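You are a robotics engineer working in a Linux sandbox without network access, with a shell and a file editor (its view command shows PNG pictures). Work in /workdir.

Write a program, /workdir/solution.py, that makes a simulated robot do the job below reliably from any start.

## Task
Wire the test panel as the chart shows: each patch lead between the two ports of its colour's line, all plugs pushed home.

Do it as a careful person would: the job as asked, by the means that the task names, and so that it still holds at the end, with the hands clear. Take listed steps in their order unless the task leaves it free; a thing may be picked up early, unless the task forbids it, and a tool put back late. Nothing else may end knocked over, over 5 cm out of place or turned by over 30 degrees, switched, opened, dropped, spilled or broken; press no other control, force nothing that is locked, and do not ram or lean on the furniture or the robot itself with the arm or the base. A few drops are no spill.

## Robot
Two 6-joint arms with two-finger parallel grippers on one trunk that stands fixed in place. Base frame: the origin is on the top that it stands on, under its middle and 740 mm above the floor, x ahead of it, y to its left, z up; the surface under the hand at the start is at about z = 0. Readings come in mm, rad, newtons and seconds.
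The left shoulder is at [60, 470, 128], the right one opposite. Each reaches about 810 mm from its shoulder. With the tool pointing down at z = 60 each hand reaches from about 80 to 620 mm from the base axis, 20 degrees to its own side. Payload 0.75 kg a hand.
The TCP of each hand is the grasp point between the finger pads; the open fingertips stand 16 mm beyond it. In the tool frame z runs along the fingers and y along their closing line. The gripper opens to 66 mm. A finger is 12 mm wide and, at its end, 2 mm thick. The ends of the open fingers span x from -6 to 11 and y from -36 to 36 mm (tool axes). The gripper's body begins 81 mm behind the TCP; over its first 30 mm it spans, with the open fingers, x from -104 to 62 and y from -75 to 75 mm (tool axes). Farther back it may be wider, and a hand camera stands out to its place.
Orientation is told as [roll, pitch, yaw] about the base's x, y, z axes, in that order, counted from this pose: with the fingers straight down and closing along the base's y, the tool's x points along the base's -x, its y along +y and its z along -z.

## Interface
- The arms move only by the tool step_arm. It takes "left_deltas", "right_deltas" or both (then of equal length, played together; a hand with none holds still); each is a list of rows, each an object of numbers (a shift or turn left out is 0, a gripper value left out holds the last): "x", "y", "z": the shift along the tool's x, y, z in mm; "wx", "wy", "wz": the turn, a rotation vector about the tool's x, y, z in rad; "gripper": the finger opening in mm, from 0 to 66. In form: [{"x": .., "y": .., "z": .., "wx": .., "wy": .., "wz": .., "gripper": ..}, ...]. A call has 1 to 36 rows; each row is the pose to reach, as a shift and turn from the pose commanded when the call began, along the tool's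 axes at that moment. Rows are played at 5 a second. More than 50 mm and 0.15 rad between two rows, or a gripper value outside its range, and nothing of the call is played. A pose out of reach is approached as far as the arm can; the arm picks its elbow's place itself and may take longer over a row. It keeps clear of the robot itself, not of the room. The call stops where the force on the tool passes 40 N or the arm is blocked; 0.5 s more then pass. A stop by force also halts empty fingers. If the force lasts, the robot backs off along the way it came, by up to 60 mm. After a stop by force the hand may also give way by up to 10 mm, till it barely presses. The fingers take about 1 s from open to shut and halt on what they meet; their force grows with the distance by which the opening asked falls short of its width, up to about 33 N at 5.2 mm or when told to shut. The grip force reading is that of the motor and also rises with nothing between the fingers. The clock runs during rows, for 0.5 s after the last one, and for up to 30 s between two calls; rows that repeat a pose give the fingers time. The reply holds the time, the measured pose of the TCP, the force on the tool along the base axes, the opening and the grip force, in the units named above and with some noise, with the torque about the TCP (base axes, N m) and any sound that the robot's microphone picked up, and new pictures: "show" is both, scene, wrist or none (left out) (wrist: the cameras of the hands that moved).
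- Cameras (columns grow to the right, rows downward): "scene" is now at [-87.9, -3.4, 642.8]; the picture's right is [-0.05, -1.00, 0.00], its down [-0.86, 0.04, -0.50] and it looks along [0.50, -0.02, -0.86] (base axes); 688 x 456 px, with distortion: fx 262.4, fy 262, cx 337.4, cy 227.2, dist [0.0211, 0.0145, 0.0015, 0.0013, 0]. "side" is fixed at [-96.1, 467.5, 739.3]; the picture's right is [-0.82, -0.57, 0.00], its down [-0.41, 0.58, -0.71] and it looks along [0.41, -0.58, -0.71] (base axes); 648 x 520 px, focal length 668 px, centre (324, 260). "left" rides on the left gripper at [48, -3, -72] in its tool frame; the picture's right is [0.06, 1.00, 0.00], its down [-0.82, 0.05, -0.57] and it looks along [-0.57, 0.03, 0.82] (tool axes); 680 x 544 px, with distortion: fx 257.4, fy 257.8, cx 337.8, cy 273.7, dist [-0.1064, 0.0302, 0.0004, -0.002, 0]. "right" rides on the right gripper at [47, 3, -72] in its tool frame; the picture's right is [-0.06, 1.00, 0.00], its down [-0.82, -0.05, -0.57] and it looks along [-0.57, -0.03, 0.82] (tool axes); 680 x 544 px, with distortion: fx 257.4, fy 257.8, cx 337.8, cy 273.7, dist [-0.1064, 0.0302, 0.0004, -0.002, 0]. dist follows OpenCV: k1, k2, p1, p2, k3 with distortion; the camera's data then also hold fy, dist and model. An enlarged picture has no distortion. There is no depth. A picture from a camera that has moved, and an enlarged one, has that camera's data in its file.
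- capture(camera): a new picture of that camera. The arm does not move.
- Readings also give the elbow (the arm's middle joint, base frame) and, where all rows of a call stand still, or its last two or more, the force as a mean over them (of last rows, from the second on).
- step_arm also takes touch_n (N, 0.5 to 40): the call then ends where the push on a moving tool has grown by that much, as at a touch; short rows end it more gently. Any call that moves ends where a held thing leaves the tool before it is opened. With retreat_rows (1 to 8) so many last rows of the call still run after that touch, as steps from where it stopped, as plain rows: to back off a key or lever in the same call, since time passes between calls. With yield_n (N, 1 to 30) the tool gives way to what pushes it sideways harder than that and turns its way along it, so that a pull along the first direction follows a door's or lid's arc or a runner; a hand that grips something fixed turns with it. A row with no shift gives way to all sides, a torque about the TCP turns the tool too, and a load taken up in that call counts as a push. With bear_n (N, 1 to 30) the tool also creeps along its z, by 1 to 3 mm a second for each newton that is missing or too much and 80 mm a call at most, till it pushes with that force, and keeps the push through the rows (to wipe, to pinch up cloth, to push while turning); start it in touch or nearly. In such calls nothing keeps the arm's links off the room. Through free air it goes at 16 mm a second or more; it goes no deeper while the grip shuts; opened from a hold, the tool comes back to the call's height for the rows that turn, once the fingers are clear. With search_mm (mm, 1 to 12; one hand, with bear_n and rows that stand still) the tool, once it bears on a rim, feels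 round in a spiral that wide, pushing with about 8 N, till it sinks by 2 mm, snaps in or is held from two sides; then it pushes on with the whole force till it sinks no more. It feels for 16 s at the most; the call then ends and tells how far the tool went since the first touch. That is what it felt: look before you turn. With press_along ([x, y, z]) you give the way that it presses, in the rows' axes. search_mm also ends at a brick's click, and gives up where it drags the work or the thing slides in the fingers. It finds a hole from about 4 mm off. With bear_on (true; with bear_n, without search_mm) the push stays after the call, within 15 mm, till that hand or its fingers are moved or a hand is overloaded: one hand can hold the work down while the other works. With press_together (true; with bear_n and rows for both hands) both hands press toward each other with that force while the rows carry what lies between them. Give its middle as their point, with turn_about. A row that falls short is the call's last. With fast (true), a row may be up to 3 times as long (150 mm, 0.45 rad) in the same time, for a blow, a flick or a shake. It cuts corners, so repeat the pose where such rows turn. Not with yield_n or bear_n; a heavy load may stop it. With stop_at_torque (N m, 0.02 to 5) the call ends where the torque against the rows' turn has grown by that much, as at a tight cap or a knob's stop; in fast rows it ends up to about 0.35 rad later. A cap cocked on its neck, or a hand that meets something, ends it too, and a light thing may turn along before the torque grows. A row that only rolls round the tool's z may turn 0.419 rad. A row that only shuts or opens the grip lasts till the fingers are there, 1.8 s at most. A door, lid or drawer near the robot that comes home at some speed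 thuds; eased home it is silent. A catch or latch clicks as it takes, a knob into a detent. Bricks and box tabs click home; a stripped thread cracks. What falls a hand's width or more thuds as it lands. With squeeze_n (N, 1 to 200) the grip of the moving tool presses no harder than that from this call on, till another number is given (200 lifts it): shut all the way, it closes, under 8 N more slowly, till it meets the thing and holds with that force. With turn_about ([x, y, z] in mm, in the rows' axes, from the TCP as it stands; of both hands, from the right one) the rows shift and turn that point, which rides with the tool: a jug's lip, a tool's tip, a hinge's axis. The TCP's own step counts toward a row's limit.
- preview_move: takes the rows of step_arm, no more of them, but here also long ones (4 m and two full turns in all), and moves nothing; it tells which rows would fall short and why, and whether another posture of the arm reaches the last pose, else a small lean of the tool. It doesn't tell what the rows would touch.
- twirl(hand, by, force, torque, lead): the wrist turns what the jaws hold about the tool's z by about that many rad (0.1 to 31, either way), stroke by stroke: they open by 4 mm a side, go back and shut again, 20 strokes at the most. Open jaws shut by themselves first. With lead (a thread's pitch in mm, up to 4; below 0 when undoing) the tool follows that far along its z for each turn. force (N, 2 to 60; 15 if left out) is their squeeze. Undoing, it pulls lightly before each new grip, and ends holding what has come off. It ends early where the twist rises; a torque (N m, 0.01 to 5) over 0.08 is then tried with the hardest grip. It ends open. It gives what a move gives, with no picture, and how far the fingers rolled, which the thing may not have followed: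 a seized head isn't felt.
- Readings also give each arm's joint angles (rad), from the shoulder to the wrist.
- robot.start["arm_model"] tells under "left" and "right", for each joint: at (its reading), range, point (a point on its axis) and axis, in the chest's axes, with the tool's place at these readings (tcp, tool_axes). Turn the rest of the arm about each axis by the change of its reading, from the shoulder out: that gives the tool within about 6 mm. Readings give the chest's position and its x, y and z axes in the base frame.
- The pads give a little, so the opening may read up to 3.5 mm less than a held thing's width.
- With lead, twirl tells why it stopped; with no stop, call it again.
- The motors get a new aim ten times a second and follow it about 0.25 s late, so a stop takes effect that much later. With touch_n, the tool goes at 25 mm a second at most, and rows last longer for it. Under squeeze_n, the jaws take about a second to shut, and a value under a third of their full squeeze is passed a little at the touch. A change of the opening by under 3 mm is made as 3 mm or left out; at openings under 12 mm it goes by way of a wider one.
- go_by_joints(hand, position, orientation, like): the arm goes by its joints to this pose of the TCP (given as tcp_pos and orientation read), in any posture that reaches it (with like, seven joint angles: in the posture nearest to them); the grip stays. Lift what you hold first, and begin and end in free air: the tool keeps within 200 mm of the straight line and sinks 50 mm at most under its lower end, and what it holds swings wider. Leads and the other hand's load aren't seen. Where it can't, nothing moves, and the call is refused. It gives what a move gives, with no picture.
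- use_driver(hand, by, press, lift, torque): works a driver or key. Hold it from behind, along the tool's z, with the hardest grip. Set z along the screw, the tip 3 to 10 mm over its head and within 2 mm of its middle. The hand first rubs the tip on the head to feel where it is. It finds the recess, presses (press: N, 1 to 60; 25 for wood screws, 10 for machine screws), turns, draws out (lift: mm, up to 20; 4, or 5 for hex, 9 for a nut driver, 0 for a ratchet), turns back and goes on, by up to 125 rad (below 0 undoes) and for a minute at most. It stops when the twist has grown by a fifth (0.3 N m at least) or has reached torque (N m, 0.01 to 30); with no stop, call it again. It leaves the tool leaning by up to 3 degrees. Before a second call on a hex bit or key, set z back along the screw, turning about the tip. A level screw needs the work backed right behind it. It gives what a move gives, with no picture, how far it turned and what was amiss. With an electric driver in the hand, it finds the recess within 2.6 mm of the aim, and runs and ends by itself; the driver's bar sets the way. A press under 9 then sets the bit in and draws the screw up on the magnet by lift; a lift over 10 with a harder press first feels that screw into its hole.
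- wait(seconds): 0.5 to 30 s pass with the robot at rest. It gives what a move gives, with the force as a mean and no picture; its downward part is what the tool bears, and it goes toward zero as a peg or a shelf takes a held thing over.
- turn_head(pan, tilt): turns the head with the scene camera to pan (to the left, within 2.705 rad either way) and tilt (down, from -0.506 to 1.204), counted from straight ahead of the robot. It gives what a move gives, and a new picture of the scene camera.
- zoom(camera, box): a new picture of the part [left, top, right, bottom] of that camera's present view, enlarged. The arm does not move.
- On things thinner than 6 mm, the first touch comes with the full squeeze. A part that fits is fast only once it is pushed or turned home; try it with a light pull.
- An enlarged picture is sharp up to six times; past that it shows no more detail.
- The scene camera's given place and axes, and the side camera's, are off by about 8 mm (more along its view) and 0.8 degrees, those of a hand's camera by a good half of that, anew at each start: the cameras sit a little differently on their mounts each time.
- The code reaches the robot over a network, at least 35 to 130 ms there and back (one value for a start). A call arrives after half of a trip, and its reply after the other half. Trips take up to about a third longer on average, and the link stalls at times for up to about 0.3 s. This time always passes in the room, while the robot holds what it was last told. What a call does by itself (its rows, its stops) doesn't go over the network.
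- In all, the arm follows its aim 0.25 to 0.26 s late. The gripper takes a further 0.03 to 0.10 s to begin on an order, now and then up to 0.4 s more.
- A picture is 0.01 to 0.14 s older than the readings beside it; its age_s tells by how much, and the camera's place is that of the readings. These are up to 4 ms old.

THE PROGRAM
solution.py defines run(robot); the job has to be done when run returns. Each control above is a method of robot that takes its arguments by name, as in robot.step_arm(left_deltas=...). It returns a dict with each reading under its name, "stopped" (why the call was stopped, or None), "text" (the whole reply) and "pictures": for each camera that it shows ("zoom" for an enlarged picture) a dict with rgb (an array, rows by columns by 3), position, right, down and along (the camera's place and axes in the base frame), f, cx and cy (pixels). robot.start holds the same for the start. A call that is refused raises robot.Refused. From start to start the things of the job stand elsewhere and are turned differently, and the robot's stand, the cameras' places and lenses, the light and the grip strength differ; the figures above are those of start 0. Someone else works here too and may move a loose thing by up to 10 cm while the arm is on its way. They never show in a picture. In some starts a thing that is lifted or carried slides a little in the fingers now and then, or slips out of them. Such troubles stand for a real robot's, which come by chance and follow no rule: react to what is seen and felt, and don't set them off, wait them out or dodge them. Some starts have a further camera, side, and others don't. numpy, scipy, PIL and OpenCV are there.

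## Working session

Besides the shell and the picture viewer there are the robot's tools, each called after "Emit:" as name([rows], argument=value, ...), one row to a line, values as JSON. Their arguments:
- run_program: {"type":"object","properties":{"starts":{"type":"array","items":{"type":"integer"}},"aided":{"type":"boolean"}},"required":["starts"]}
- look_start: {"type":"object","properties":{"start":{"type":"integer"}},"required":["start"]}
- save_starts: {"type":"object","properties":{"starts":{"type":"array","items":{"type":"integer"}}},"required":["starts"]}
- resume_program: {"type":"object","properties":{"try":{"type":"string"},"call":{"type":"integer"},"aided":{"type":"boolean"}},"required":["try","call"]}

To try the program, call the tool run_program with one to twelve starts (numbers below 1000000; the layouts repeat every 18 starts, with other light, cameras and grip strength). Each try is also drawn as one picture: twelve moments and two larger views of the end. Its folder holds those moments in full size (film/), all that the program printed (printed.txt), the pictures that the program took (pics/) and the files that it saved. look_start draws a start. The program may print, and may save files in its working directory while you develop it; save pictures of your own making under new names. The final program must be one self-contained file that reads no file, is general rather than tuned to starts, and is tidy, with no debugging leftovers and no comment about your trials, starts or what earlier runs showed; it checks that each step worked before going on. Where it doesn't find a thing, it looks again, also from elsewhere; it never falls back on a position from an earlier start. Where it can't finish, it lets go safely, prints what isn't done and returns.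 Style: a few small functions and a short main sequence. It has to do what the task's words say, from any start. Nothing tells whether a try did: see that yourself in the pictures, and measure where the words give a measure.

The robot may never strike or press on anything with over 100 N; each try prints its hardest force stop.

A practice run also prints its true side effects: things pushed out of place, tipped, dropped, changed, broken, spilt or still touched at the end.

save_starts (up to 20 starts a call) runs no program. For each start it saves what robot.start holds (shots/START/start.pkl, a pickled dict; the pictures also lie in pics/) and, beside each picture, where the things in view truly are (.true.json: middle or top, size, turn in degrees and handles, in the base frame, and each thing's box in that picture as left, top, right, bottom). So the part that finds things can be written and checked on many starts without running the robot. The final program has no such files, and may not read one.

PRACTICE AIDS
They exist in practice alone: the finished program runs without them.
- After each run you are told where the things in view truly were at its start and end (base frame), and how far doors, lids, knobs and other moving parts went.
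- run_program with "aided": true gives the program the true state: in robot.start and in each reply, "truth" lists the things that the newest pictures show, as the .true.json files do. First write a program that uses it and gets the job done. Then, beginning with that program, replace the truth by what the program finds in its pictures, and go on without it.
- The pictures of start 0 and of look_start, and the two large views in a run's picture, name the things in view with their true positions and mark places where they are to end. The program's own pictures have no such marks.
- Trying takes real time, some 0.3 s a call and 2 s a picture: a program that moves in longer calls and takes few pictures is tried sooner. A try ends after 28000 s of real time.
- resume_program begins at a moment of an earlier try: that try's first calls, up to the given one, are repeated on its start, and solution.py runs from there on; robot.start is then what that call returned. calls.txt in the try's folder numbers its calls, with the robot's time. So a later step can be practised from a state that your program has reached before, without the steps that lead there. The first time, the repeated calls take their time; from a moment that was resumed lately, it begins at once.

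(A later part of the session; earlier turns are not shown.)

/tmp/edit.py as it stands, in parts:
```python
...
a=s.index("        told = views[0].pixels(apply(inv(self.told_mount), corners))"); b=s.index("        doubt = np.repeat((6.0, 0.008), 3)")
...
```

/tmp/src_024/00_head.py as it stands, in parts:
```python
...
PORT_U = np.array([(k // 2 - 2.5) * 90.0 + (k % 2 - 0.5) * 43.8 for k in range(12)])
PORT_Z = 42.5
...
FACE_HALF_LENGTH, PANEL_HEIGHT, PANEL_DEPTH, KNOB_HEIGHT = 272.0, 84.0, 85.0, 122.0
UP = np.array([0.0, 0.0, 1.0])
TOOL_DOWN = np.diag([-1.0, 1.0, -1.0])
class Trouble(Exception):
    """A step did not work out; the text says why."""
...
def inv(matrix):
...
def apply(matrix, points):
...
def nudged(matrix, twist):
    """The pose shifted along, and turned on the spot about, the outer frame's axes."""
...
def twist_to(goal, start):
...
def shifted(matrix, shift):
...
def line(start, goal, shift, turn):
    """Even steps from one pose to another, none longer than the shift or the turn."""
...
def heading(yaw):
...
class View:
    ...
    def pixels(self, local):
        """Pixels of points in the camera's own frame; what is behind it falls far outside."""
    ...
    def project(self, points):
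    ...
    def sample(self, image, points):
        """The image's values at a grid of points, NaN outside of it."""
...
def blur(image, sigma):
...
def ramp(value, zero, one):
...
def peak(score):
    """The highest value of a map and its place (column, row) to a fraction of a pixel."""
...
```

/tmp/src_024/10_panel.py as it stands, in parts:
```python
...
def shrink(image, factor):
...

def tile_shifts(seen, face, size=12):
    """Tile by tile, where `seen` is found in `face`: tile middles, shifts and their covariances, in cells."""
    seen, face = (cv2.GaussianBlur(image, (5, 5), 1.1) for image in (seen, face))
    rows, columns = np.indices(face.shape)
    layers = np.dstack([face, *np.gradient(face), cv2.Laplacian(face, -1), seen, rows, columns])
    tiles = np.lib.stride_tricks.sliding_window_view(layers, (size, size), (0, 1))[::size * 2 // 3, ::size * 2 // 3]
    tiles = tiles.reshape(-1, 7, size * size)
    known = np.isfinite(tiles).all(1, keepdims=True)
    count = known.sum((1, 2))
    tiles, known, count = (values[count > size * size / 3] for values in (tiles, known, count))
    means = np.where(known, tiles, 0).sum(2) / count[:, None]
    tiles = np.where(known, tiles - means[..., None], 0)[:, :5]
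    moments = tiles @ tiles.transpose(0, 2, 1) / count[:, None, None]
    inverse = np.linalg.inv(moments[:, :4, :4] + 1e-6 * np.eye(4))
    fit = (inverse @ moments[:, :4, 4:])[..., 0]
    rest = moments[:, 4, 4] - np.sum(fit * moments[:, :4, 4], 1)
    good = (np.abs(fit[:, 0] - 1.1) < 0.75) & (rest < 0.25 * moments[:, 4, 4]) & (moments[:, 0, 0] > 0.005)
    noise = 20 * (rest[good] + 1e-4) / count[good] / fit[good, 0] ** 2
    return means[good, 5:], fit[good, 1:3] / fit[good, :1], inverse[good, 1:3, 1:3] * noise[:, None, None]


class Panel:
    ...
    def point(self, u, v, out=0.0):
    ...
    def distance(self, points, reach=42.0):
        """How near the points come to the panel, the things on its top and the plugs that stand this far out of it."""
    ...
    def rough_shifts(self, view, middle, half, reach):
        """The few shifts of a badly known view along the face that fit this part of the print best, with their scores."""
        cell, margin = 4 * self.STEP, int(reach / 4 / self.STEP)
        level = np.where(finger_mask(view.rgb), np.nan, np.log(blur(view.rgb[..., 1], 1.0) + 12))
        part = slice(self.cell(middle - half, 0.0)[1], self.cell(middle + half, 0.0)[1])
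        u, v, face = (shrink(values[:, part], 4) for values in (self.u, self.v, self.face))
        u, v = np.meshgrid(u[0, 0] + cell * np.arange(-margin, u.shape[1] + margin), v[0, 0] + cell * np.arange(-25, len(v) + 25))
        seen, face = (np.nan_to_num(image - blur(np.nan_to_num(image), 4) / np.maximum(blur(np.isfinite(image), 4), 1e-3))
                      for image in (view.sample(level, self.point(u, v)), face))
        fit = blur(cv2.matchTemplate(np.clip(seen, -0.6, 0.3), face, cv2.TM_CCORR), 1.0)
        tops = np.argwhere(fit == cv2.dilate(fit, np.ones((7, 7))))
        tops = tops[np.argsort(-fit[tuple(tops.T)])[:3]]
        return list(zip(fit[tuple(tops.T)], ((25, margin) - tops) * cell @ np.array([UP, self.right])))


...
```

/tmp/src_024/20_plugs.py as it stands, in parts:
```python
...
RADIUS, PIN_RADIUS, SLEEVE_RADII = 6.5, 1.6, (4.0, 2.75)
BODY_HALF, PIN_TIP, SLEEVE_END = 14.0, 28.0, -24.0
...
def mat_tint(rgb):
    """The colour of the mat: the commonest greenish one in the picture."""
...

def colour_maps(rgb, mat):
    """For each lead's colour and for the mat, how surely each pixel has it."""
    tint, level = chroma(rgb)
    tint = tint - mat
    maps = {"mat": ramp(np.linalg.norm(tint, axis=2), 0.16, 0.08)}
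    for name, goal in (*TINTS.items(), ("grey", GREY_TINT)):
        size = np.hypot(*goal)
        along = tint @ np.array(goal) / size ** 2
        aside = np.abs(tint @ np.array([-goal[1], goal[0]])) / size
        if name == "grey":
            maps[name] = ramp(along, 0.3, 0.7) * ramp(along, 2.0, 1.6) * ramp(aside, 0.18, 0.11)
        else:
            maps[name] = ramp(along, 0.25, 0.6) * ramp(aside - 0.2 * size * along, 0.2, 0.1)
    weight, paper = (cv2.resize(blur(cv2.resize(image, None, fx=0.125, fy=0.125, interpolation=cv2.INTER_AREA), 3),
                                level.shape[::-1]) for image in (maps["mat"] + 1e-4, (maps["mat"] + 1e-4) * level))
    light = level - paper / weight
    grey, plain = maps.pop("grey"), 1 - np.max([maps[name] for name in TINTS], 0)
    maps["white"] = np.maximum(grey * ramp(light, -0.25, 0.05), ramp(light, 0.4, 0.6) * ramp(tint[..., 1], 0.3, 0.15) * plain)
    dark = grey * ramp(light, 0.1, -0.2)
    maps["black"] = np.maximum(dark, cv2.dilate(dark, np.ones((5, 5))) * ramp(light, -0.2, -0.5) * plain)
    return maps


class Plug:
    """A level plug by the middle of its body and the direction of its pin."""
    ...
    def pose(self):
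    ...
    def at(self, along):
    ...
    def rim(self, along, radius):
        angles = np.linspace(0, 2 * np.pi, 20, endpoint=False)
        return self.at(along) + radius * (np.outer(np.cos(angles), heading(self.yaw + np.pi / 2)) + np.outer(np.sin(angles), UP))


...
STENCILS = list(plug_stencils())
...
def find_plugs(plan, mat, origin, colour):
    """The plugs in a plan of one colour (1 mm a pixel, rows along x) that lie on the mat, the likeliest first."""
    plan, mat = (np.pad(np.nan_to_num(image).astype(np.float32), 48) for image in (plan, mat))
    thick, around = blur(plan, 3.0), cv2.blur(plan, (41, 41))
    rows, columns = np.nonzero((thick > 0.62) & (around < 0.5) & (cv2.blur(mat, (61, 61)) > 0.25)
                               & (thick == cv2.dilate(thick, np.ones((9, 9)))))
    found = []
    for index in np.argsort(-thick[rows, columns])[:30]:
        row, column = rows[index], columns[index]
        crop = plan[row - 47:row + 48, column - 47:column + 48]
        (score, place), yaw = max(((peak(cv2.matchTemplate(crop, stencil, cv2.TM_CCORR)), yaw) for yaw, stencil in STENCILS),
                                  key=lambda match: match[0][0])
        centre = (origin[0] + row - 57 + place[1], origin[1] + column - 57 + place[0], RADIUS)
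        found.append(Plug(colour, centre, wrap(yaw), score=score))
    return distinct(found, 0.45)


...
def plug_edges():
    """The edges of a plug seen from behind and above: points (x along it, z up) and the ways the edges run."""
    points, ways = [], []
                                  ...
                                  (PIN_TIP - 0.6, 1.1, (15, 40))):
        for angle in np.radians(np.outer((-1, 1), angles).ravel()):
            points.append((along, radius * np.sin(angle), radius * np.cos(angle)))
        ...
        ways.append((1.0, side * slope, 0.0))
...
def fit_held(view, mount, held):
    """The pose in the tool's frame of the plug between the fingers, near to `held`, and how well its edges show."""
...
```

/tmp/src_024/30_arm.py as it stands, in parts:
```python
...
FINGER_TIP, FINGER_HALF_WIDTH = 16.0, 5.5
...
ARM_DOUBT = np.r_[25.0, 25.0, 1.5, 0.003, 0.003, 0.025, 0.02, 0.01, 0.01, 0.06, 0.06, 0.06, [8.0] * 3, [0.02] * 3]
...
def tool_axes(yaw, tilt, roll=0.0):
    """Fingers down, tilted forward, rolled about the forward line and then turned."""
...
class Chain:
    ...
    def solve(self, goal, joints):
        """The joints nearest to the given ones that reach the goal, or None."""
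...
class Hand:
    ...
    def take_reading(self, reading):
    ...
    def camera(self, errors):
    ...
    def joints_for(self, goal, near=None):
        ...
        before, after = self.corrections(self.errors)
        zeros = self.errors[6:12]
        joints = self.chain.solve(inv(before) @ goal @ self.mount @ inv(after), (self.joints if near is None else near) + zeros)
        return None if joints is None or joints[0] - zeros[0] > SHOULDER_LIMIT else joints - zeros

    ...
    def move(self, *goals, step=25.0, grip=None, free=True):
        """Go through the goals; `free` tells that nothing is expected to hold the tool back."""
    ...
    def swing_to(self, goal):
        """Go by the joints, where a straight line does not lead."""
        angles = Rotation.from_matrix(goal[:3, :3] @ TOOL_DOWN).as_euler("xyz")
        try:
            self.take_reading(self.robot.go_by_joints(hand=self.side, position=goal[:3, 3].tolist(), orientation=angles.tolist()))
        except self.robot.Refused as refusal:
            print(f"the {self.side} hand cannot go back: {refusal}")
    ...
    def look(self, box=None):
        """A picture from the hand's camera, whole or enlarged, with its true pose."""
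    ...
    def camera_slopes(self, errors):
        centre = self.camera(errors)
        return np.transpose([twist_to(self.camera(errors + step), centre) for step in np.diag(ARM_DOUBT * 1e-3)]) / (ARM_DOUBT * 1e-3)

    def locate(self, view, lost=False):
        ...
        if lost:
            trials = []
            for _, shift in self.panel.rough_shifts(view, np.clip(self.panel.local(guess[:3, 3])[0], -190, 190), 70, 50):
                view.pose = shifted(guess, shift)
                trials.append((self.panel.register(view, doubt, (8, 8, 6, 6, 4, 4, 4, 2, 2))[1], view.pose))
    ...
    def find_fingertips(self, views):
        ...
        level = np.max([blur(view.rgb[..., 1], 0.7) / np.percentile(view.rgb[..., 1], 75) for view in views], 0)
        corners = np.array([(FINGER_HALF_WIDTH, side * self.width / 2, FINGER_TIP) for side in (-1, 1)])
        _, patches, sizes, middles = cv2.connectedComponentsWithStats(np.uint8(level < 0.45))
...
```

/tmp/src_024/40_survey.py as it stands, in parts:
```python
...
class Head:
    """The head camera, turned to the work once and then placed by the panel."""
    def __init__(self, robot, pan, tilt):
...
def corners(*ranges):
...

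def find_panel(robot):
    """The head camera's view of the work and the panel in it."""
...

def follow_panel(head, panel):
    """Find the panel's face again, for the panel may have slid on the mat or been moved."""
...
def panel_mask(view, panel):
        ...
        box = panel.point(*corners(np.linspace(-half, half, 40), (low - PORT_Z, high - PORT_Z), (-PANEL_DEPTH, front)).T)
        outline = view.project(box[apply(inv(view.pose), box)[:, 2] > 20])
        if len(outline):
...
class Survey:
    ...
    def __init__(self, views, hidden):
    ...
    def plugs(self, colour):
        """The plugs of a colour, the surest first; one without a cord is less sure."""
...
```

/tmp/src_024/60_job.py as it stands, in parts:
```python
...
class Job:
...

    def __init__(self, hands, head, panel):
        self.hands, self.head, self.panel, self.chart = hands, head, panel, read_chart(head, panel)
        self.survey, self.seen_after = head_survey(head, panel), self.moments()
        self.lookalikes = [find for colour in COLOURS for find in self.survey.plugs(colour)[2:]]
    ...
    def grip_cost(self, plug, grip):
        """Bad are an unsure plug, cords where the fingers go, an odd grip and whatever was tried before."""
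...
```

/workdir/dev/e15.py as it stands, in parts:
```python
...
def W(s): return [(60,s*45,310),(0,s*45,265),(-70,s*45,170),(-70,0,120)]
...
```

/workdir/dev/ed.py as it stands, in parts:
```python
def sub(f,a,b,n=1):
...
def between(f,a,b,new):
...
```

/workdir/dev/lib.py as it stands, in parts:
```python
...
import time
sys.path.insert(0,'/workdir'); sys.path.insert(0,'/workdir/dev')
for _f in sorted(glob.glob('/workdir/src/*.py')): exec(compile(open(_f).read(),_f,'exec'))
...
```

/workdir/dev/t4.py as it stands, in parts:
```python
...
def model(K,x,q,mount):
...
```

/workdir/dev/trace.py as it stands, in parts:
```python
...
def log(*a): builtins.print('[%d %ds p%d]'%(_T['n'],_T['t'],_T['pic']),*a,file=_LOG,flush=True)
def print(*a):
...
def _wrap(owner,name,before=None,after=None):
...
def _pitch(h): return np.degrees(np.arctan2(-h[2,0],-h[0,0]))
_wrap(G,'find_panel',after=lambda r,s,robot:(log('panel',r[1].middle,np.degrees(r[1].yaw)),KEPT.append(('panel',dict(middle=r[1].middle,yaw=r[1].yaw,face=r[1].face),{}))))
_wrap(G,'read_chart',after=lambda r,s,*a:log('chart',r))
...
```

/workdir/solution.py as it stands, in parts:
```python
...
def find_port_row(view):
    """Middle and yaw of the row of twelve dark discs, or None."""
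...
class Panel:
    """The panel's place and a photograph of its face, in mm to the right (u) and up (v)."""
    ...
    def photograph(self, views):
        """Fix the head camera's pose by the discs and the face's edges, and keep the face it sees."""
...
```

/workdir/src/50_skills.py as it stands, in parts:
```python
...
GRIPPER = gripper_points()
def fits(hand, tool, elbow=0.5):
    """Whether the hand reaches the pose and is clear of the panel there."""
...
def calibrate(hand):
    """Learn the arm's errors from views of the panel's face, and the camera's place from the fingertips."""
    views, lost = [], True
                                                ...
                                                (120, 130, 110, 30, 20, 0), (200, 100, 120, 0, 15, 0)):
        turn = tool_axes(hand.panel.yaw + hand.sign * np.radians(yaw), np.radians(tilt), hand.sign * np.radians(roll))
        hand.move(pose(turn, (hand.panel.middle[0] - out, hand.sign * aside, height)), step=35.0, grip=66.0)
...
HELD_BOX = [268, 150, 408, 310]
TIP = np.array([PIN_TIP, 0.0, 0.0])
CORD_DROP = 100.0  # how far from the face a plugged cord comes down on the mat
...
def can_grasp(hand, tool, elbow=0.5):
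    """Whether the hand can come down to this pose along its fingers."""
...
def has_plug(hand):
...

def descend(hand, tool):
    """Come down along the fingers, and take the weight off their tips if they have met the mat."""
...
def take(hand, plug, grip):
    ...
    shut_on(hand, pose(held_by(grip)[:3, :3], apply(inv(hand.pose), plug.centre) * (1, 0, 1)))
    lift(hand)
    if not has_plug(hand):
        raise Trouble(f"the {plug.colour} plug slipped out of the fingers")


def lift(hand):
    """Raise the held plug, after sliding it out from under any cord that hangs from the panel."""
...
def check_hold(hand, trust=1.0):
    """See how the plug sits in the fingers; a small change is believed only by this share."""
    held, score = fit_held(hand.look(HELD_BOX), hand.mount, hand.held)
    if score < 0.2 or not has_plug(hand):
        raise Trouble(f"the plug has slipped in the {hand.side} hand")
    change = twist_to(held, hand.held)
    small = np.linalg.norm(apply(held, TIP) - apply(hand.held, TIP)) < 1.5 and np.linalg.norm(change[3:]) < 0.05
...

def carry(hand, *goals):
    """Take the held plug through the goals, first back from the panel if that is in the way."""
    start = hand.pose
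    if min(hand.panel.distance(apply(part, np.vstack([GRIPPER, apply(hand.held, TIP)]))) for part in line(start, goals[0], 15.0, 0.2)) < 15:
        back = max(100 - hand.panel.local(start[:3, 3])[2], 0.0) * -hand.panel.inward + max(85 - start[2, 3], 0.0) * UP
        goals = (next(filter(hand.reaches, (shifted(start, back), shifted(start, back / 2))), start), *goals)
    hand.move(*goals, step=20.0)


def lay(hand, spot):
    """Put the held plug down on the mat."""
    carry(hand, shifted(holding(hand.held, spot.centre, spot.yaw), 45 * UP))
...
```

View /workdir/view/a.png

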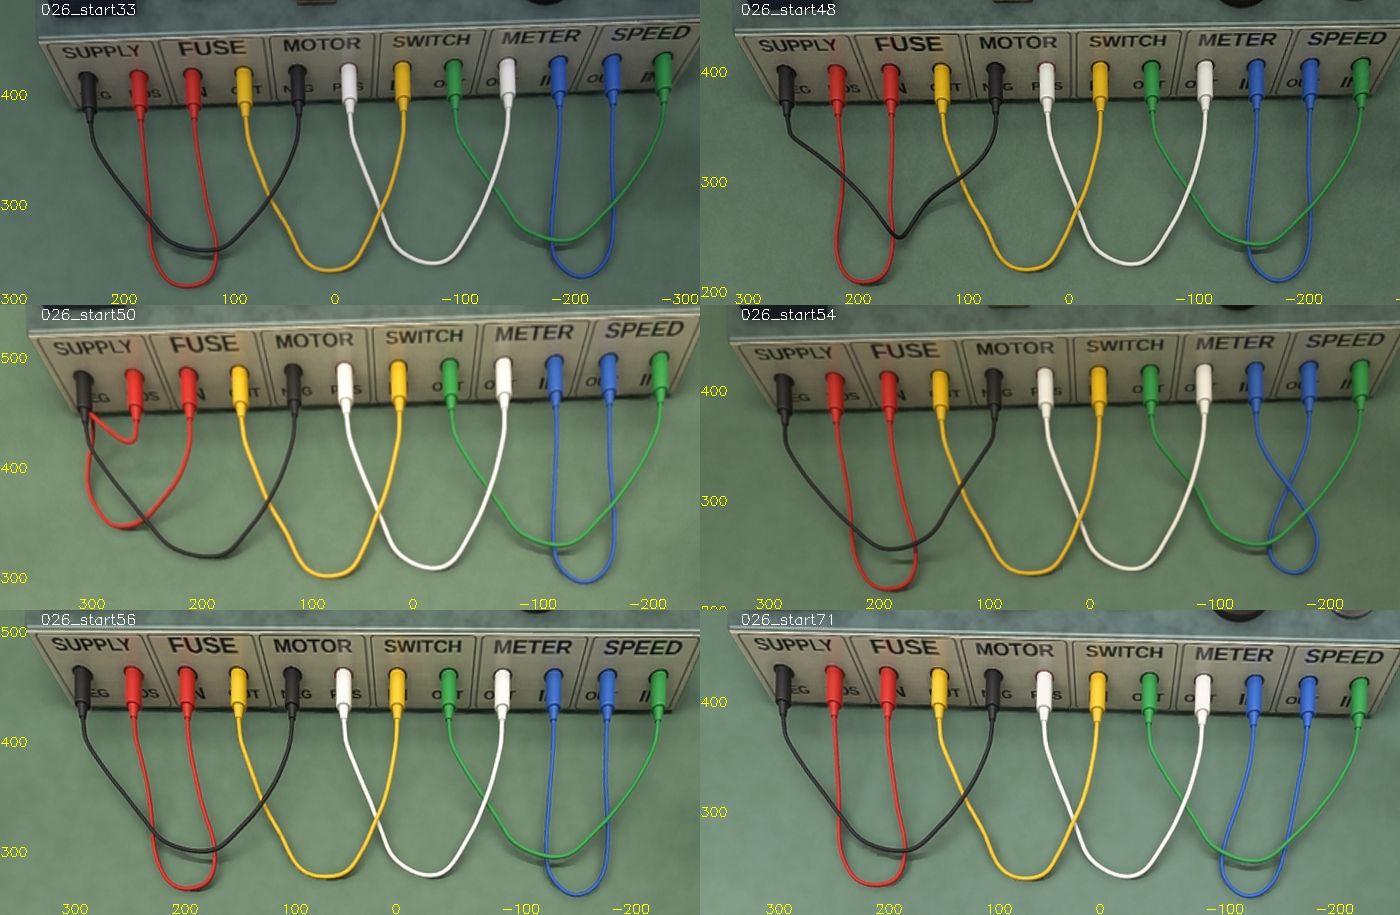

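```bash
cd /workdir; python - <<'EOF'
import re,glob,numpy as np,collections
S=collections.defaultdict(list); A=[]; P=collections.defaultdict(list); H=[]; W=[]
for d in sorted(glob.glob('runs/02[13456]_start*')):
    for l in open(d+'/log.txt'):
        if '] seated' in l:
            for p,g,s in re.findall(r'(\d+):(\S+)/(\S+)',l): S[int(p)].append((float(g),float(s)))
        m=re.search(r'follow .* (\d+)$',l)
        if m: A.append(int(m[1]))
        if '  seen' in l:
            for c,s in re.findall(r'(\w+)\([^|]*\|([\d.]+)\)',l): P[c].append(float(s))
        m=re.search(r'held .* score (\S+)',l)
        if m: H.append(float(m[1]))
        m=re.search(r'width (\S+)',l)
        if m: W.append(float(m[1]))
for p in sorted(S): a=np.array(S[p]); print(p,len(a),'gap',np.percentile(a[:,0],[0,50,99,100]).round(1),'score',np.percentile(a[:,1],[0,1,50]).round(2))
print('agreeing',np.percentile(A,[0,1,50]))
for c in P: print(c,len(P[c]),np.percentile(P[c],[0,2,10,50]).round(2))
print('held',np.percentile(H,[0,1,2,5,50])); print('width',np.percentile(W,[0,1,50,99,100]))
EOF
awk 'length>130' src/*.py | wc -l; awk 'length>120' src/*.py | wc -l;  awk 'length>140' src/*.py; python - <<'EOF'
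import ast,re,glob
s=''.join(open(f).read() for f in sorted(glob.glob('/workdir/src/*.py')))
t=ast.parse(s); names=set()
for n in ast.walk(t):
    if isinstance(n,(ast.FunctionDef,ast.ClassDef)): names.add(n.name)
    if isinstance(n,ast.Name) and isinstance(n.ctx,ast.Store): names.add(n.id)
    if isinstance(n,ast.Attribute) and isinstance(n.ctx,ast.Store): names.add(n.attr)
    if isinstance(n,ast.arg): names.add(n.arg)
print([n for n in names if len(re.findall(r'\b'+n+r'\b',s))<2])
print(sorted(((n.end_lineno-n.lineno+1,n.name) for n in ast.walk(t) if isinstance(n,ast.FunctionDef)),reverse=True)[:12])
EOF
```

```text
0 26 gap [-0.3  0.4  0.8  0.8] score [0.43 0.43 0.47]
1 80 gap [0.  0.5 0.9 1.1] score [0.43 0.43 0.47]
2 113 gap [-0.7  0.5  0.9  1. ] score [0.44 0.44 0.47]
3 142 gap [-0.9  0.4  1.   1. ] score [0.45 0.45 0.48]
4 52 gap [0.1 0.5 1.3 1.9] score [0.43 0.44 0.47]
5 204 gap [0.  0.5 0.8 0.9] score [0.44 0.44 0.47]
6 174 gap [-0.4  0.5  0.9  1. ] score [0.43 0.44 0.47]
7 282 gap [0.1 0.6 1.  1.4] score [0.39 0.41 0.45]
8 234 gap [0.1 0.5 0.9 0.9] score [0.44 0.45 0.48]
9 340 gap [0.1 0.6 0.9 1.1] score [0.42 0.43 0.47]
10 368 gap [0.  0.7 1.1 1.2] score [0.42 0.43 0.47]
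11 311 gap [0.2 0.6 1.  1.1] score [0.42 0.42 0.46]
agreeing [208.   216.66 352.  ]
blue 152 [0.93 0.94 0.97 0.98]
green 99 [0.93 0.94 0.95 0.97]
white 143 [0.61 0.63 0.88 0.97]
yellow 115 [0.91 0.91 0.93 0.98]
red 212 [0.79 0.86 0.94 0.96]
black 254 [0.6  0.64 0.86 0.96]
held [0.15 0.19 0.21 0.35 0.45]
width [11.2 11.3 11.5 11.8 11.8]
10
46
    response = blur(np.sort([ndimage.shift(rim, way, order=1) - ndimage.shift(dark, 1.6 * way, order=1) for way in ways], 0)[:3].mean(0), 0.7)
[]
[(28, 'fit_plug'), (26, 'register'), (24, 'photograph'), (23, 'wire'), (23, 'locate'), (22, 'find_fingertips'), (22, 'fetch'), (21, 'follow_panel'), (21, 'colour_maps'), (20, 'wire_panel'), (19, 'tile_shifts'), (18, 'find_port_row')]
```

```bash
cd /workdir; awk 'length>120 {print FILENAME":"FNR": "$0}' src/*.py | sed 's#src/##'
```

```text
10_panel.py:88:         boxes += [((PORT_U[port] - RADIUS, -RADIUS, 0), (PORT_U[port] + RADIUS, RADIUS, reach)) for port in self.plugged]
10_panel.py:136:             middles, shifts, noise = tile_shifts(shrink(view.sample(level, self.grid), factor), shrink(self.face, factor))
10_panel.py:154:         """The few shifts of a badly known view along the face that fit this part of the print best, with their scores."""
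10_panel.py:159:         u, v = np.meshgrid(u[0, 0] + cell * np.arange(-margin, u.shape[1] + margin), v[0, 0] + cell * np.arange(-25, len(v) + 25))
10_panel.py:160:         seen, face = (np.nan_to_num(image - blur(np.nan_to_num(image), 4) / np.maximum(blur(np.isfinite(image), 4), 1e-3))
20_plugs.py:50:     maps["white"] = np.maximum(grey * ramp(light, -0.25, 0.05), ramp(light, 0.4, 0.6) * ramp(tint[..., 1], 0.3, 0.15) * plain)
20_plugs.py:71:         return self.at(along) + radius * (np.outer(np.cos(angles), heading(self.yaw + np.pi / 2)) + np.outer(np.sin(angles), UP))
20_plugs.py:81:         beside = (along < BODY_HALF) & (along > SLEEVE_END) & (np.abs(aside - np.where(along > -BODY_HALF - 3, 10, 8)) <= 1.5)
20_plugs.py:94:         if plug.score > least and all(np.linalg.norm(other.at(along) - plug.centre, axis=1).min() > 9 for other in kept):
20_plugs.py:109:         (score, place), yaw = max(((peak(cv2.matchTemplate(crop, stencil, cv2.TM_CCORR)), yaw) for yaw, stencil in STENCILS),
20_plugs.py:125:     parts = (((BODY_HALF, RADIUS), (-BODY_HALF, RADIUS)), ((-BODY_HALF, SLEEVE_RADII[0]), (SLEEVE_END, SLEEVE_RADII[1])))
20_plugs.py:149:     for along, radius, angles in ((BODY_HALF, RADIUS - 0.1, np.arange(4, 80, 8)), (0.8 - BODY_HALF, RADIUS - 0.1, np.arange(92, 135, 7)),
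20_plugs.py:150:                                   (SLEEVE_END, SLEEVE_RADII[1], np.arange(15, 130, 28)), (-BODY_HALF, SLEEVE_RADII[0], (15, 45)),
20_plugs.py:157:     lines += [(along, RADIUS - 0.1, 0.0) for along in (-12, -10.5, -9, 11, 12.5)] + [(along, PIN_RADIUS, 0.0) for along in (24.5, 25.5)]
20_plugs.py:170:     across, down = (cv2.Sobel(level - blur(level, 3 * sigma), -1, *order, scale=sigma / 8) for order in ((1, 0), (0, 1)))
20_plugs.py:182:     cells = np.clip(local[..., :2] / local[..., 2:] * view.focal + view.centre + 0.5, 0, np.array(edges.shape[:0:-1]) - 1).astype(int)
20_plugs.py:195:         *offsets, pitches = (np.arange(-round(far / near), round(far / near) + 1) * near for far, near in zip(reach, step))
30_arm.py:32:         self.tool = pose(Rotation.from_matrix(np.transpose(model["tool_axes"])).as_matrix(), np.add(model["tcp"], chest))
30_arm.py:95:         joints = self.chain.solve(inv(before) @ goal @ self.mount @ inv(after), (self.joints if near is None else near) + zeros)
30_arm.py:127:         poses = [part for start, end in zip([origin] + poses, poses) for part in line(start, end, 48.0, 0.14)] + poses[-1:] * 2
30_arm.py:159:             self.take_reading(self.robot.go_by_joints(hand=self.side, position=goal[:3, 3].tolist(), orientation=angles.tolist()))
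30_arm.py:208:         return np.transpose([twist_to(self.camera(errors + step), centre) for step in np.diag(ARM_DOUBT * 1e-3)]) / (ARM_DOUBT * 1e-3)
30_arm.py:216:             for _, shift in self.panel.rough_shifts(view, np.clip(self.panel.local(guess[:3, 3])[0], -190, 190), 70, 50):
30_arm.py:250:             return np.r_[(views[0].pixels(apply(inv(nudged(self.told_mount, step * doubt)), corners)) - seen).ravel(), step]
40_survey.py:53:             trials.append((score, shifted(view.pose, shift - panel.inward * shift[2] * (lever @ panel.inward) / lever[2] - shift[2] * UP)))
40_survey.py:67:     for half, low, high, front in ((FACE_HALF_LENGTH + 1, 0, PANEL_HEIGHT, 3), (FACE_HALF_LENGTH - 12, 0, KNOB_HEIGHT, -15),
40_survey.py:69:         box = panel.point(*corners(np.linspace(-half, half, 40), (low - PORT_Z, high - PORT_Z), (-PANEL_DEPTH, front)).T)
40_survey.py:85:             self.maps.append({name: np.float32(image * ~mask) for name, image in colour_maps(view.rgb, mat_tint(view.rgb)).items()})
40_survey.py:93:         self.leads = np.max([tinted, self.plans["white"], self.plans["black"] * (1 - cv2.dilate(tinted, np.ones((9, 9))))], 0)
40_survey.py:120:         piece, turns = Plug(plug.colour, plug.at(SLEEVE_END + 5), plug.yaw), np.radians([0, -4, 4, -8, 8, -13, 13, -20, 20])
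45_chart.py:11:     """The colours of the chart's row of twelve dots of this radius (pixels), from the left; none if it does not show."""
45_chart.py:17:     response = blur(np.sort([ndimage.shift(rim, way, order=1) - ndimage.shift(dark, 1.6 * way, order=1) for way in ways], 0)[:3].mean(0), 0.7)
50_skills.py:15:     sections = np.array([(-FINGER_HALF_WIDTH, FINGER_HALF_WIDTH, half + 2, FINGER_TIP), (-9, 13, half + 14, -8), (-14, 22, half + 27, -35),
50_skills.py:18:     return np.vstack([corners(np.linspace(front, back, 4), np.linspace(-side, side, 5), (z,)) for front, back, side, z in cuts])
50_skills.py:63:     for aside, out, height, yaw, tilt, roll in ((130, 80, 170, 0, 40, 0), (200, 90, 120, -30, 30, 0), (0, 80, 110, 0, 30, -20),
50_skills.py:126:     """The plug as the hand's camera finds it now; a half-hidden one is left as it was seen if its colour is still there."""
50_skills.py:214:     if min(hand.panel.distance(apply(part, np.vstack([GRIPPER, apply(hand.held, TIP)]))) for part in line(start, goals[0], 15.0, 0.2)) < 15:
50_skills.py:295:     approach = [shifted(port_pose(panel, hand.held, port, roll, out), rise * UP) for out, rise in ((90, 30), (70, 30), (50, 30), (40, 10))]
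60_job.py:75:         """The plugs of a colour that lie on the mat, from the left, as the head's camera or else a hand's finds them."""
60_job.py:77:         for x, y, hand in itertools.product((self.panel.middle[0] - 70, 230.0), (60.0, 200.0, 340.0, 480.0), self.hands):
60_job.py:108:             return 3 * crowd + (np.linalg.norm(spot.centre - aim.centre) + 10 * taut) / 400 + 0.3 * abs(spot.yaw - aim.yaw)
60_job.py:110:         spots = itertools.starmap(self.spot, itertools.product(range(-510, 301, 15), (85, 105, 130, 160), (0, -0.5, 0.5, -1, 1)))
60_job.py:118:         """Draw a plug that no hand can take into the open by its cord, keeping off the cords that hang from the panel."""
60_job.py:122:             if (self.panel.distance([piece.centre + (PORT_Z - RADIUS) * UP], CORD_DROP) > 10 and self.grip_cost(piece, grip) < 1.4
60_job.py:176:             if len(plugs) == 2 and colour not in self.opened and self.panel.local(plugs[0].centre)[0] > PORT_U[port] - 110:
60_job.py:217:     """Wire the leads from right to left, so that no cord comes to lie on a plug still to be taken; returns what is amiss."""
```

```bash
cd /workdir; cp -r src /tmp/src_026; cat > /tmp/e3.py <<'EOF'
import sys; sys.path.insert(0,'/workdir/dev')
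from ed import *
P='10_panel.py'
sub(P,'''(PORT_U[port] + RADIUS, RADIUS, reach)) for port in self.plugged]''','''(PORT_U[port] + RADIUS, RADIUS, reach))
                  for port in self.plugged]''')
sub(P,'''            middles, shifts, noise = tile_shifts(shrink(view.sample(level, self.grid), factor), shrink(self.face, factor))
''','''            seen = view.sample(level, self.grid)
            middles, shifts, noise = tile_shifts(shrink(seen, factor), shrink(self.face, factor))
''')
sub(P,'that fit this part of the print best, with their scores."""','that best fit this part of it, with their scores."""')
sub(P,'''u.shape[1] + margin), v[0, 0]''','''u.shape[1] + margin),
                           v[0, 0]''')
between(P,'        seen, face = (np.nan_to_num(image - blur','        fit = blur(cv2.match','''        seen, face = fine_detail(view.sample(level, self.point(u, v))), fine_detail(face)
''')
sub(P,'''def tile_shifts(''','''def fine_detail(image):
    """The image less its local mean, and zero where it is unknown."""
    return np.nan_to_num(image - blur(np.nan_to_num(image), 4) / np.maximum(blur(np.isfinite(image), 4), 1e-3))


def tile_shifts(''')
G='20_plugs.py'
sub(G,'''    maps["white"] = np.maximum(grey * ramp(light, -0.25, 0.05), ramp(light, 0.4, 0.6) * ramp(tint[..., 1], 0.3, 0.15) * plain)
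''','''    glare = ramp(light, 0.4, 0.6) * ramp(tint[..., 1], 0.3, 0.15) * plain
    maps["white"] = np.maximum(grey * ramp(light, -0.25, 0.05), glare)
''')
sub(G,'''        angles = np.linspace(0, 2 * np.pi, 20, endpoint=False)
        return self.at(along) + radius * (np.outer(np.cos(angles), heading(self.yaw + np.pi / 2)) + np.outer(np.sin(angles), UP))
''','''        angles, across = np.linspace(0, 2 * np.pi, 20, endpoint=False), heading(self.yaw + np.pi / 2)
        return self.at(along) + radius * (np.outer(np.cos(angles), across) + np.outer(np.sin(angles), UP))
''')
sub(G,'''        beside = (along < BODY_HALF) & (along > SLEEVE_END) & (np.abs(aside - np.where(along > -BODY_HALF - 3, 10, 8)) <= 1.5)
''','''        flank = np.abs(aside - np.where(along > -BODY_HALF - 3, 10, 8)) <= 1.5
        beside = flank & (along < BODY_HALF) & (along > SLEEVE_END)
''')
sub(G,'''        if plug.score > least and all(np.linalg.norm(other.at(along) - plug.centre, axis=1).min() > 9 for other in kept):
''','''        apart = all(np.linalg.norm(other.at(along) - plug.centre, axis=1).min() > 9 for other in kept)
        if plug.score > least and apart:
''')
between(G,'        (score, place), yaw = max(','        centre = (origin','''        matches = ((peak(cv2.matchTemplate(crop, stencil, cv2.TM_CCORR)), yaw) for yaw, stencil in STENCILS)
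        (score, place), yaw = max(matches, key=lambda match: match[0][0])
''')
sub(G,'''(-BODY_HALF, RADIUS)), ((-BODY_HALF, SLEEVE''','''(-BODY_HALF, RADIUS)),
             ((-BODY_HALF, SLEEVE''')
between(G,'    for along, radius, angles in ((BODY_HALF','        for angle in np.radians(np.outer','''    for along, radius, angles in ((BODY_HALF, RADIUS - 0.1, np.arange(4, 80, 8)),
                                  (0.8 - BODY_HALF, RADIUS - 0.1, np.arange(92, 135, 7)),
                                  (SLEEVE_END, SLEEVE_RADII[1], np.arange(15, 130, 28)),
                                  (-BODY_HALF, SLEEVE_RADII[0], (15, 45)), (PIN_TIP - 0.6, 1.1, (15, 40))):
''')
sub(G,'''11, 12.5)] + [(along, PIN''','''11, 12.5)]
    lines += [(along, PIN''')
sub(G,'''    across, down = (cv2.Sobel(level - blur(level, 3 * sigma), -1, *order, scale=sigma / 8) for order in ((1, 0), (0, 1)))
''','''    detail = level - blur(level, 3 * sigma)
    across, down = (cv2.Sobel(detail, -1, *order, scale=sigma / 8) for order in ((1, 0), (0, 1)))
''')
sub(G,'''    cells = np.clip(local[..., :2] / local[..., 2:] * view.focal + view.centre + 0.5, 0, np.array(edges.shape[:0:-1]) - 1).astype(int)
''','''    pixels = local[..., :2] / local[..., 2:] * view.focal + view.centre
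    cells = np.clip(pixels + 0.5, 0, np.array(edges.shape[:0:-1]) - 1).astype(int)
''')
sub(G,'''* near for far, near in zip(reach, step))''','''* near
                             for far, near in zip(reach, step))''')
A='30_arm.py'
sub(A,'''        self.tool = pose(Rotation.from_matrix(np.transpose(model["tool_axes"])).as_matrix(), np.add(model["tcp"], chest))
''','''        turn = Rotation.from_matrix(np.transpose(model["tool_axes"])).as_matrix()
        self.tool = pose(turn, np.add(model["tcp"], chest))
''')
sub(A,'''        zeros = self.errors[6:12]
        joints = self.chain.solve(inv(before) @ goal @ self.mount @ inv(after), (self.joints if near is None else near) + zeros)
''','''        zeros, near = self.errors[6:12], self.joints if near is None else near
        joints = self.chain.solve(inv(before) @ goal @ self.mount @ inv(after), near + zeros)
''')
sub(A,'''48.0, 0.14)] + poses[-1:] * 2
''','''48.0, 0.14)]
        poses += poses[-1:] * 2
''')
sub(A,'''        angles = Rotation.from_matrix(goal[:3, :3] @ TOOL_DOWN).as_euler("xyz")
        try:
            self.take_reading(self.robot.go_by_joints(hand=self.side, position=goal[:3, 3].tolist(), orientation=angles.tolist()))
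''','''        place, angles = goal[:3, 3].tolist(), Rotation.from_matrix(goal[:3, :3] @ TOOL_DOWN).as_euler("xyz").tolist()
        try:
            self.take_reading(self.robot.go_by_joints(hand=self.side, position=place, orientation=angles))
''')
sub(A,'''        centre = self.camera(errors)
        return np.transpose([twist_to(self.camera(errors + step), centre) for step in np.diag(ARM_DOUBT * 1e-3)]) / (ARM_DOUBT * 1e-3)
''','''        centre, sizes = self.camera(errors), ARM_DOUBT * 1e-3
        return np.transpose([twist_to(self.camera(errors + step), centre) for step in np.diag(sizes)]) / sizes
''')
sub(A,'''            trials = []
            for _, shift in self.panel.rough_shifts(view, np.clip(self.panel.local(guess[:3, 3])[0], -190, 190), 70, 50):
''','''            trials, facing = [], np.clip(self.panel.local(guess[:3, 3])[0], -190, 190)
            for _, shift in self.panel.rough_shifts(view, facing, 70, 50):
''')
sub(A,'''            return np.r_[(views[0].pixels(apply(inv(nudged(self.told_mount, step * doubt)), corners)) - seen).ravel(), step]
''','''            pixels = views[0].pixels(apply(inv(nudged(self.told_mount, step * doubt)), tips))
            return np.r_[(pixels - seen).ravel(), step]
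''')
sub(A,'        corners = np.array([(FINGER','        tips = np.array([(FINGER')
S='40_survey.py'
sub(S,'''            trials.append((score, shifted(view.pose, shift - panel.inward * shift[2] * (lever @ panel.inward) / lever[2] - shift[2] * UP)))
''','''            level = shift - shift[2] * (UP + panel.inward * (lever @ panel.inward) / lever[2])
            trials.append((score, shifted(view.pose, level)))
''')
between(S,'    for half, low, high, front in','        outline = view.project(box','''    for half, low, high, front in ((FACE_HALF_LENGTH + 1, 0, PANEL_HEIGHT, 3),
                                   (FACE_HALF_LENGTH - 12, 0, KNOB_HEIGHT, -15),
                                   (PORT_U[-1] + RADIUS, PORT_Z - RADIUS, PORT_Z + RADIUS, 2 * BODY_HALF)):
        local = corners(np.linspace(-half, half, 40), (low - PORT_Z, high - PORT_Z), (-PANEL_DEPTH, front))
        box = panel.point(*local.T)
''')
sub(S,'''            self.maps.append({name: np.float32(image * ~mask) for name, image in colour_maps(view.rgb, mat_tint(view.rgb)).items()})
''','''            self.maps.append({name: np.float32(image * ~mask) for name, image in colour_maps(view.rgb).items()})
''')
sub(G,'def colour_maps(rgb, mat):','def colour_maps(rgb):')
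sub(G,'    tint = tint - mat\n','    tint = tint - mat_tint(rgb)\n')
sub('50_skills.py','colour_maps(view.rgb, mat_tint(view.rgb))','colour_maps(view.rgb)')
sub(S,'''        self.leads = np.max([tinted, self.plans["white"], self.plans["black"] * (1 - cv2.dilate(tinted, np.ones((9, 9))))], 0)
''','''        unshadowed = self.plans["black"] * (1 - cv2.dilate(tinted, np.ones((9, 9))))
        self.leads = np.max([tinted, self.plans["white"], unshadowed], 0)
''')
sub(S,'''        piece, turns = Plug(plug.colour, plug.at(SLEEVE_END + 5), plug.yaw), np.radians([0, -4, 4, -8, 8, -13, 13, -20, 20])
''','''        piece = Plug(plug.colour, plug.at(SLEEVE_END + 5), plug.yaw)
        turns = np.radians([0, -4, 4, -8, 8, -13, 13, -20, 20])
''')
C='45_chart.py'
sub(C,"from the left; none if it does not show.","from the left, if it shows.")
sub(C,'''    response = blur(np.sort([ndimage.shift(rim, way, order=1) - ndimage.shift(dark, 1.6 * way, order=1) for way in ways], 0)[:3].mean(0), 0.7)
''','''    contrasts = [ndimage.shift(rim, way, order=1) - ndimage.shift(dark, 1.6 * way, order=1) for way in ways]
    response = blur(np.sort(contrasts, 0)[:3].mean(0), 0.7)
''')
K='50_skills.py'
between(K,'    sections = np.array([','    cuts = ','''    sections = np.array([(-FINGER_HALF_WIDTH, FINGER_HALF_WIDTH, half + 2, FINGER_TIP), (-9, 13, half + 14, -8),
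                         (-14, 22, half + 27, -35), (-16, 22, half + 30, -70), (-36, 26, 76, -81),
                         (-104, 62, 25, -81), (-104, 62, 25, -120)])
''')
sub(K,'''5), (z,)) for front, back''','''5), (z,))
                      for front, back''')
between(K,'    for aside, out, height, yaw, tilt, roll in','        turn = tool_axes(hand.panel','''    for aside, out, height, yaw, tilt, roll in ((130, 80, 170, 0, 40, 0), (200, 90, 120, -30, 30, 0),
                                                (0, 80, 110, 0, 30, -20), (120, 130, 110, 30, 20, 0),
                                                (200, 100, 120, 0, 15, 0)):
''')
sub(K,"a half-hidden one is left as it was seen if its colour is still there.","a half-hidden one stays put if its colour is still there.")
between(K,'def carry(','def lay(','''def carry(hand, *goals):
    """Take the held plug through the goals, first back from the panel if that is in the way."""
    panel, start, points = hand.panel, hand.pose, np.vstack([GRIPPER, apply(hand.held, TIP)])
    if min(panel.distance(apply(part, points)) for part in line(start, goals[0], 15.0, 0.2)) < 15:
        back = max(100 - panel.local(start[:3, 3])[2], 0.0) * -panel.inward + max(85 - start[2, 3], 0.0) * UP
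        goals = (next(filter(hand.reaches, (shifted(start, back), shifted(start, back / 2))), start), *goals)
    hand.move(*goals, step=20.0)
    check_grip(hand)


''')
sub(K,'''    lift(hand)
    if not has_plug(hand):
        raise Trouble(f"the {plug.colour} plug slipped out of the fingers")
''','''    lift(hand)
    check_grip(hand)
''')
sub(K,'''def descend(''','''def check_grip(hand):
    if not has_plug(hand):
        raise Trouble(f"the plug has slipped out of the {hand.side} hand")


def descend(''')
sub(K,'''    held, score = fit_held(hand.look(HELD_BOX), hand.mount, hand.held)
    if score < 0.2 or not has_plug(hand):
        raise Trouble(f"the plug has slipped in the {hand.side} hand")
''','''    check_grip(hand)
    held, score = fit_held(hand.look(HELD_BOX), hand.mount, hand.held)
    if score < 0.2:
        raise Trouble(f"the plug is not seen to sit in the {hand.side} hand")
''')
sub(K,'''rise * UP) for out, rise in ((90''','''rise * UP)
                for out, rise in ((90''')
J='60_job.py'
sub(J,"from the left, as the head's camera or else a hand's finds them.","from the left, seen from the head or else from a hand.")
sub(J,'''        for x, y, hand in itertools.product((self.panel.middle[0] - 70, 230.0), (60.0, 200.0, 340.0, 480.0), self.hands):
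''','''        for x, y, hand in itertools.product((self.panel.middle[0] - 70, 230), (60, 200, 340, 480), self.hands):
''')
sub(J,'''            return 3 * crowd + (np.linalg.norm(spot.centre - aim.centre) + 10 * taut) / 400 + 0.3 * abs(spot.yaw - aim.yaw)

        spots = itertools.starmap(self.spot, itertools.product(range(-510, 301, 15), (85, 105, 130, 160), (0, -0.5, 0.5, -1, 1)))
        for spot in sorted(spots, key=cost):
''','''            astray = np.linalg.norm(spot.centre - aim.centre) + 120 * abs(spot.yaw - aim.yaw)
            return 3 * crowd + (astray + 10 * taut) / 400

        places = itertools.product(range(-510, 301, 15), (85, 105, 130, 160), (0, -0.5, 0.5, -1, 1))
        for spot in sorted(itertools.starmap(self.spot, places), key=cost):
''')
sub(J,"by its cord, keeping off the cords that hang from the panel.","by its cord, keeping off the plugged cords.")
sub(J,'''            if (self.panel.distance([piece.centre + (PORT_Z - RADIUS) * UP], CORD_DROP) > 10 and self.grip_cost(piece, grip) < 1.4
                    and can_grasp(hand, tool) and fits(hand, shifted(tool, shift + 12 * UP))):
''','''            uncovered = self.panel.distance([piece.centre + (PORT_Z - RADIUS) * UP], CORD_DROP) > 10
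            if (uncovered and self.grip_cost(piece, grip) < 1.4 and can_grasp(hand, tool)
                    and fits(hand, shifted(tool, shift + 12 * UP))):
''')
sub(J,'''            if len(plugs) == 2 and colour not in self.opened and self.panel.local(plugs[0].centre)[0] > PORT_U[port] - 110:
''','''            narrow = len(plugs) == 2 and self.panel.local(plugs[0].centre)[0] > PORT_U[port] - 110
            if narrow and colour not in self.opened:
''')
sub(J,'"""Wire the leads from right to left, so that no cord comes to lie on a plug still to be taken; returns what is amiss."""','"""Wire the leads from right to left, so that no cord lies on a plug still to be taken; returns what is amiss."""')
EOF
python /tmp/e3.py;  awk 'length>120 {print FILENAME":"FNR": "$0}' src/*.py; sed -n '150,250p' src/60_job.py
```

```text
            return hand
        return lay(hand, self.free_spot(hand, [taker for taker in self.hands if (taker, PLAIN_GRIP) in good], aim))

    def set_aside(self, colour, beyond, y):
        """One move towards having a whole lead at y, or anyhow to the left of `beyond`; tells whether it already is."""
        self.colour, plugs = colour, self.loose_plugs(colour)
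        if plugs[-1].centre[1] > beyond:
            return True
        hand = self.fetch(plugs, lambda hand, held: hand.sign > 0)
        if hand:
            x = 355.0 if y > self.panel.port(0)[1] + 110 else max(300.0, self.panel.middle[0] - 100)
            hang_over(hand, Plug(colour, (x, y, RADIUS), 0.0))
        return False

    def wire(self, colour):
        """One move towards having a lead's plugs home; tells whether they already are."""
        self.colour, ports = colour, [port for port in self.ports(colour) if not self.is_home(port)]
        if not ports:
            return True
        port = ports[0]
        if port in self.panel.plugged:
            hand = min(self.hands, key=lambda hand: hand.sign * PORT_U[port])
            self.snapped.discard(port)
            take_from_port(hand, port, self.gaps[port])
            self.redone.add(port)
        else:
            plugs = self.loose_plugs(colour)
            # A narrow loop right in front of its port would shove its other plug against the panel: open it first.
            narrow = len(plugs) == 2 and self.panel.local(plugs[0].centre)[0] > PORT_U[port] - 110
            if narrow and colour not in self.opened:
                self.fetch(plugs, suiting(ports[-1]), self.spot(PORT_U[port] - 160, 135, 1.0))
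                self.opened.add(colour)
                return False
            hand = self.fetch(plugs[::-1], suiting(port))
        if hand:
            plug_in(hand, port)
            self.snapped.add(port)
        return False

    def sure_plugs(self, colour):
        return [plug for plug in self.finds(self.survey, colour)[:2] if plug.score > SURE]

    def lanes(self, order):
        """The leads that lie where the cord of an earlier one is going to hang, each with a y beside the panel."""
        limit, blocking = -np.inf, []
        for colour in order:
            if any(plug.centre[1] < limit for plug in self.sure_plugs(colour)):
                blocking.append(colour)
            limit = max(limit, self.panel.port(self.ports(colour)[-1])[1] + 25)
        outermost = min(self.survey.left_edge(), 600.0) - 50
        return zip(blocking, outermost - LANE_WIDTH * np.arange(len(blocking))[::-1])

    def clear_loop(self, colour, others):
        """One move towards having no other plug in a lead's loop, which would drag it along; tells if there is none."""
        plugs = self.sure_plugs(colour)
        if len(plugs) < 2:
            return True
        loop = self.survey.loop(plugs)
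        caught = [plug for other in others for plug in self.sure_plugs(other)
                  if cv2.pointPolygonTest(loop, plug.centre[:2].tolist(), False) > 0]
        edge = loop[:, 1].max()
        return not caught or edge > self.panel.port(0)[1] or self.set_aside(caught[0].colour, edge, edge + 95)


def suiting(port):
    """A test of whether a hand with a certain hold gets its plug into the port."""
    return lambda hand, held: port_roll(hand, held, port) is not None


def wire_panel(robot, hands):
    """Wire the leads from right to left, so that no cord lies on a plug still to be taken; returns what is amiss."""
    for hand in hands:
        hand.move(parked(hand), step=35.0)
    job = Job(hands, *find_panel(robot))
    for hand in hands:
        hand.panel = job.panel
        if not job.work(calibrate, hand):
            raise Trouble(f"the {hand.side} hand could not be set up")
    order = list(dict.fromkeys(job.chart))[::-1]
    job.inspect()
    for colour, y in job.lanes(order):
        job.work(job.set_aside, colour, job.panel.port(0)[1], y)
    for index, colour in enumerate(order):
        job.work(job.clear_loop, colour, order[index + 1:])
        job.work(job.wire, colour)
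    for colour in order:
        job.work(job.wire, colour)
    job.inspect()
    return [f"the {colour} plug of port {port + 1}" for port, colour in enumerate(job.chart) if not job.is_home(port)]


def run(robot):
    hands = [Hand(robot, side) for side in ("left", "right")]
    try:
        missing = wire_panel(robot, hands)
        print("Not done: " + ", ".join(missing) if missing else "All twelve plugs are home.")
    except (Trouble, robot.Refused) as trouble:
        print(f"The wiring is not done: {trouble}")
```

```bash
cd /workdir; cat > /tmp/e4.py <<'EOF'
import sys; sys.path.insert(0,'/workdir/dev')
from ed import *
S='40_survey.py'
between(S,'def find_panel(','def follow_panel(','''def find_panel(head):
    """The panel as the head camera shows it; this also fixes that camera's pose."""
    row = find_port_row(head.look(corners((340, 540), (-380, 420), (0, 60))))
    if row is None:
        raise Trouble("the panel's ports are not to be seen")
    panel = Panel(*row)
    views = [head.look(panel.point(*corners((u - 125, u + 125), (-55, 55)).T)) for u in (-185, 0, 185)]
    panel.photograph(views)
    head.whole.pose = views[0].pose
    return panel


''')
J='60_job.py'
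sub(J,'''    def __init__(self, hands, head, panel):
        self.hands, self.head, self.panel, self.chart = hands, head, panel, read_chart(head, panel)
''','''    def __init__(self, hands, head, panel, chart):
        self.hands, self.head, self.panel, self.chart = hands, head, panel, chart
''')
sub(J,'''def wire_panel(''','''def find_work(robot):
    """Turn the head till it sees both the panel and its chart; returns the three."""
    for pan, tilt in ((0.0, 0.95), (0.0, 0.85), (0.2, 0.95), (-0.2, 0.95), (0.1, 0.75)):
        head = Head(robot, pan, tilt)
        try:
            panel = find_panel(head)
            return head, panel, read_chart(head, panel)
        except Trouble as trouble:
            print(f"find_work: {trouble}")
    raise Trouble("the panel and its chart were not found")


def wire_panel(''')
sub(J,'*find_panel(robot))','*find_work(robot))')
sub('50_skills.py','''and the camera's place from the fingertips."""''','''and the camera's place from the fingertips; True if so."""''')
s=open('/workdir/dev/trace.py').read()
s=s.replace("_wrap(G,'find_panel',","_wrap(G,'find_work',")
open('/workdir/dev/trace.py','w').write(s)
EOF
python /tmp/e4.py; awk 'length>120 {print FILENAME":"FNR": "$0}' src/*.py
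cat > dev/second_look.py <<'EOF'


_rc=read_chart; _RC=[0]
def read_chart(head,panel):
    _RC[0]+=1; r=_rc(head,panel)
    if _RC[0]<=2+int(panel.middle[1]*10)%3: raise Trouble('FAULT chart')
    return r
EOF
dev/build.sh dev/trace.py dev/second_look.py; python -c "import ast;ast.parse(open('solution.py').read())"
```

```text
(no output)
```

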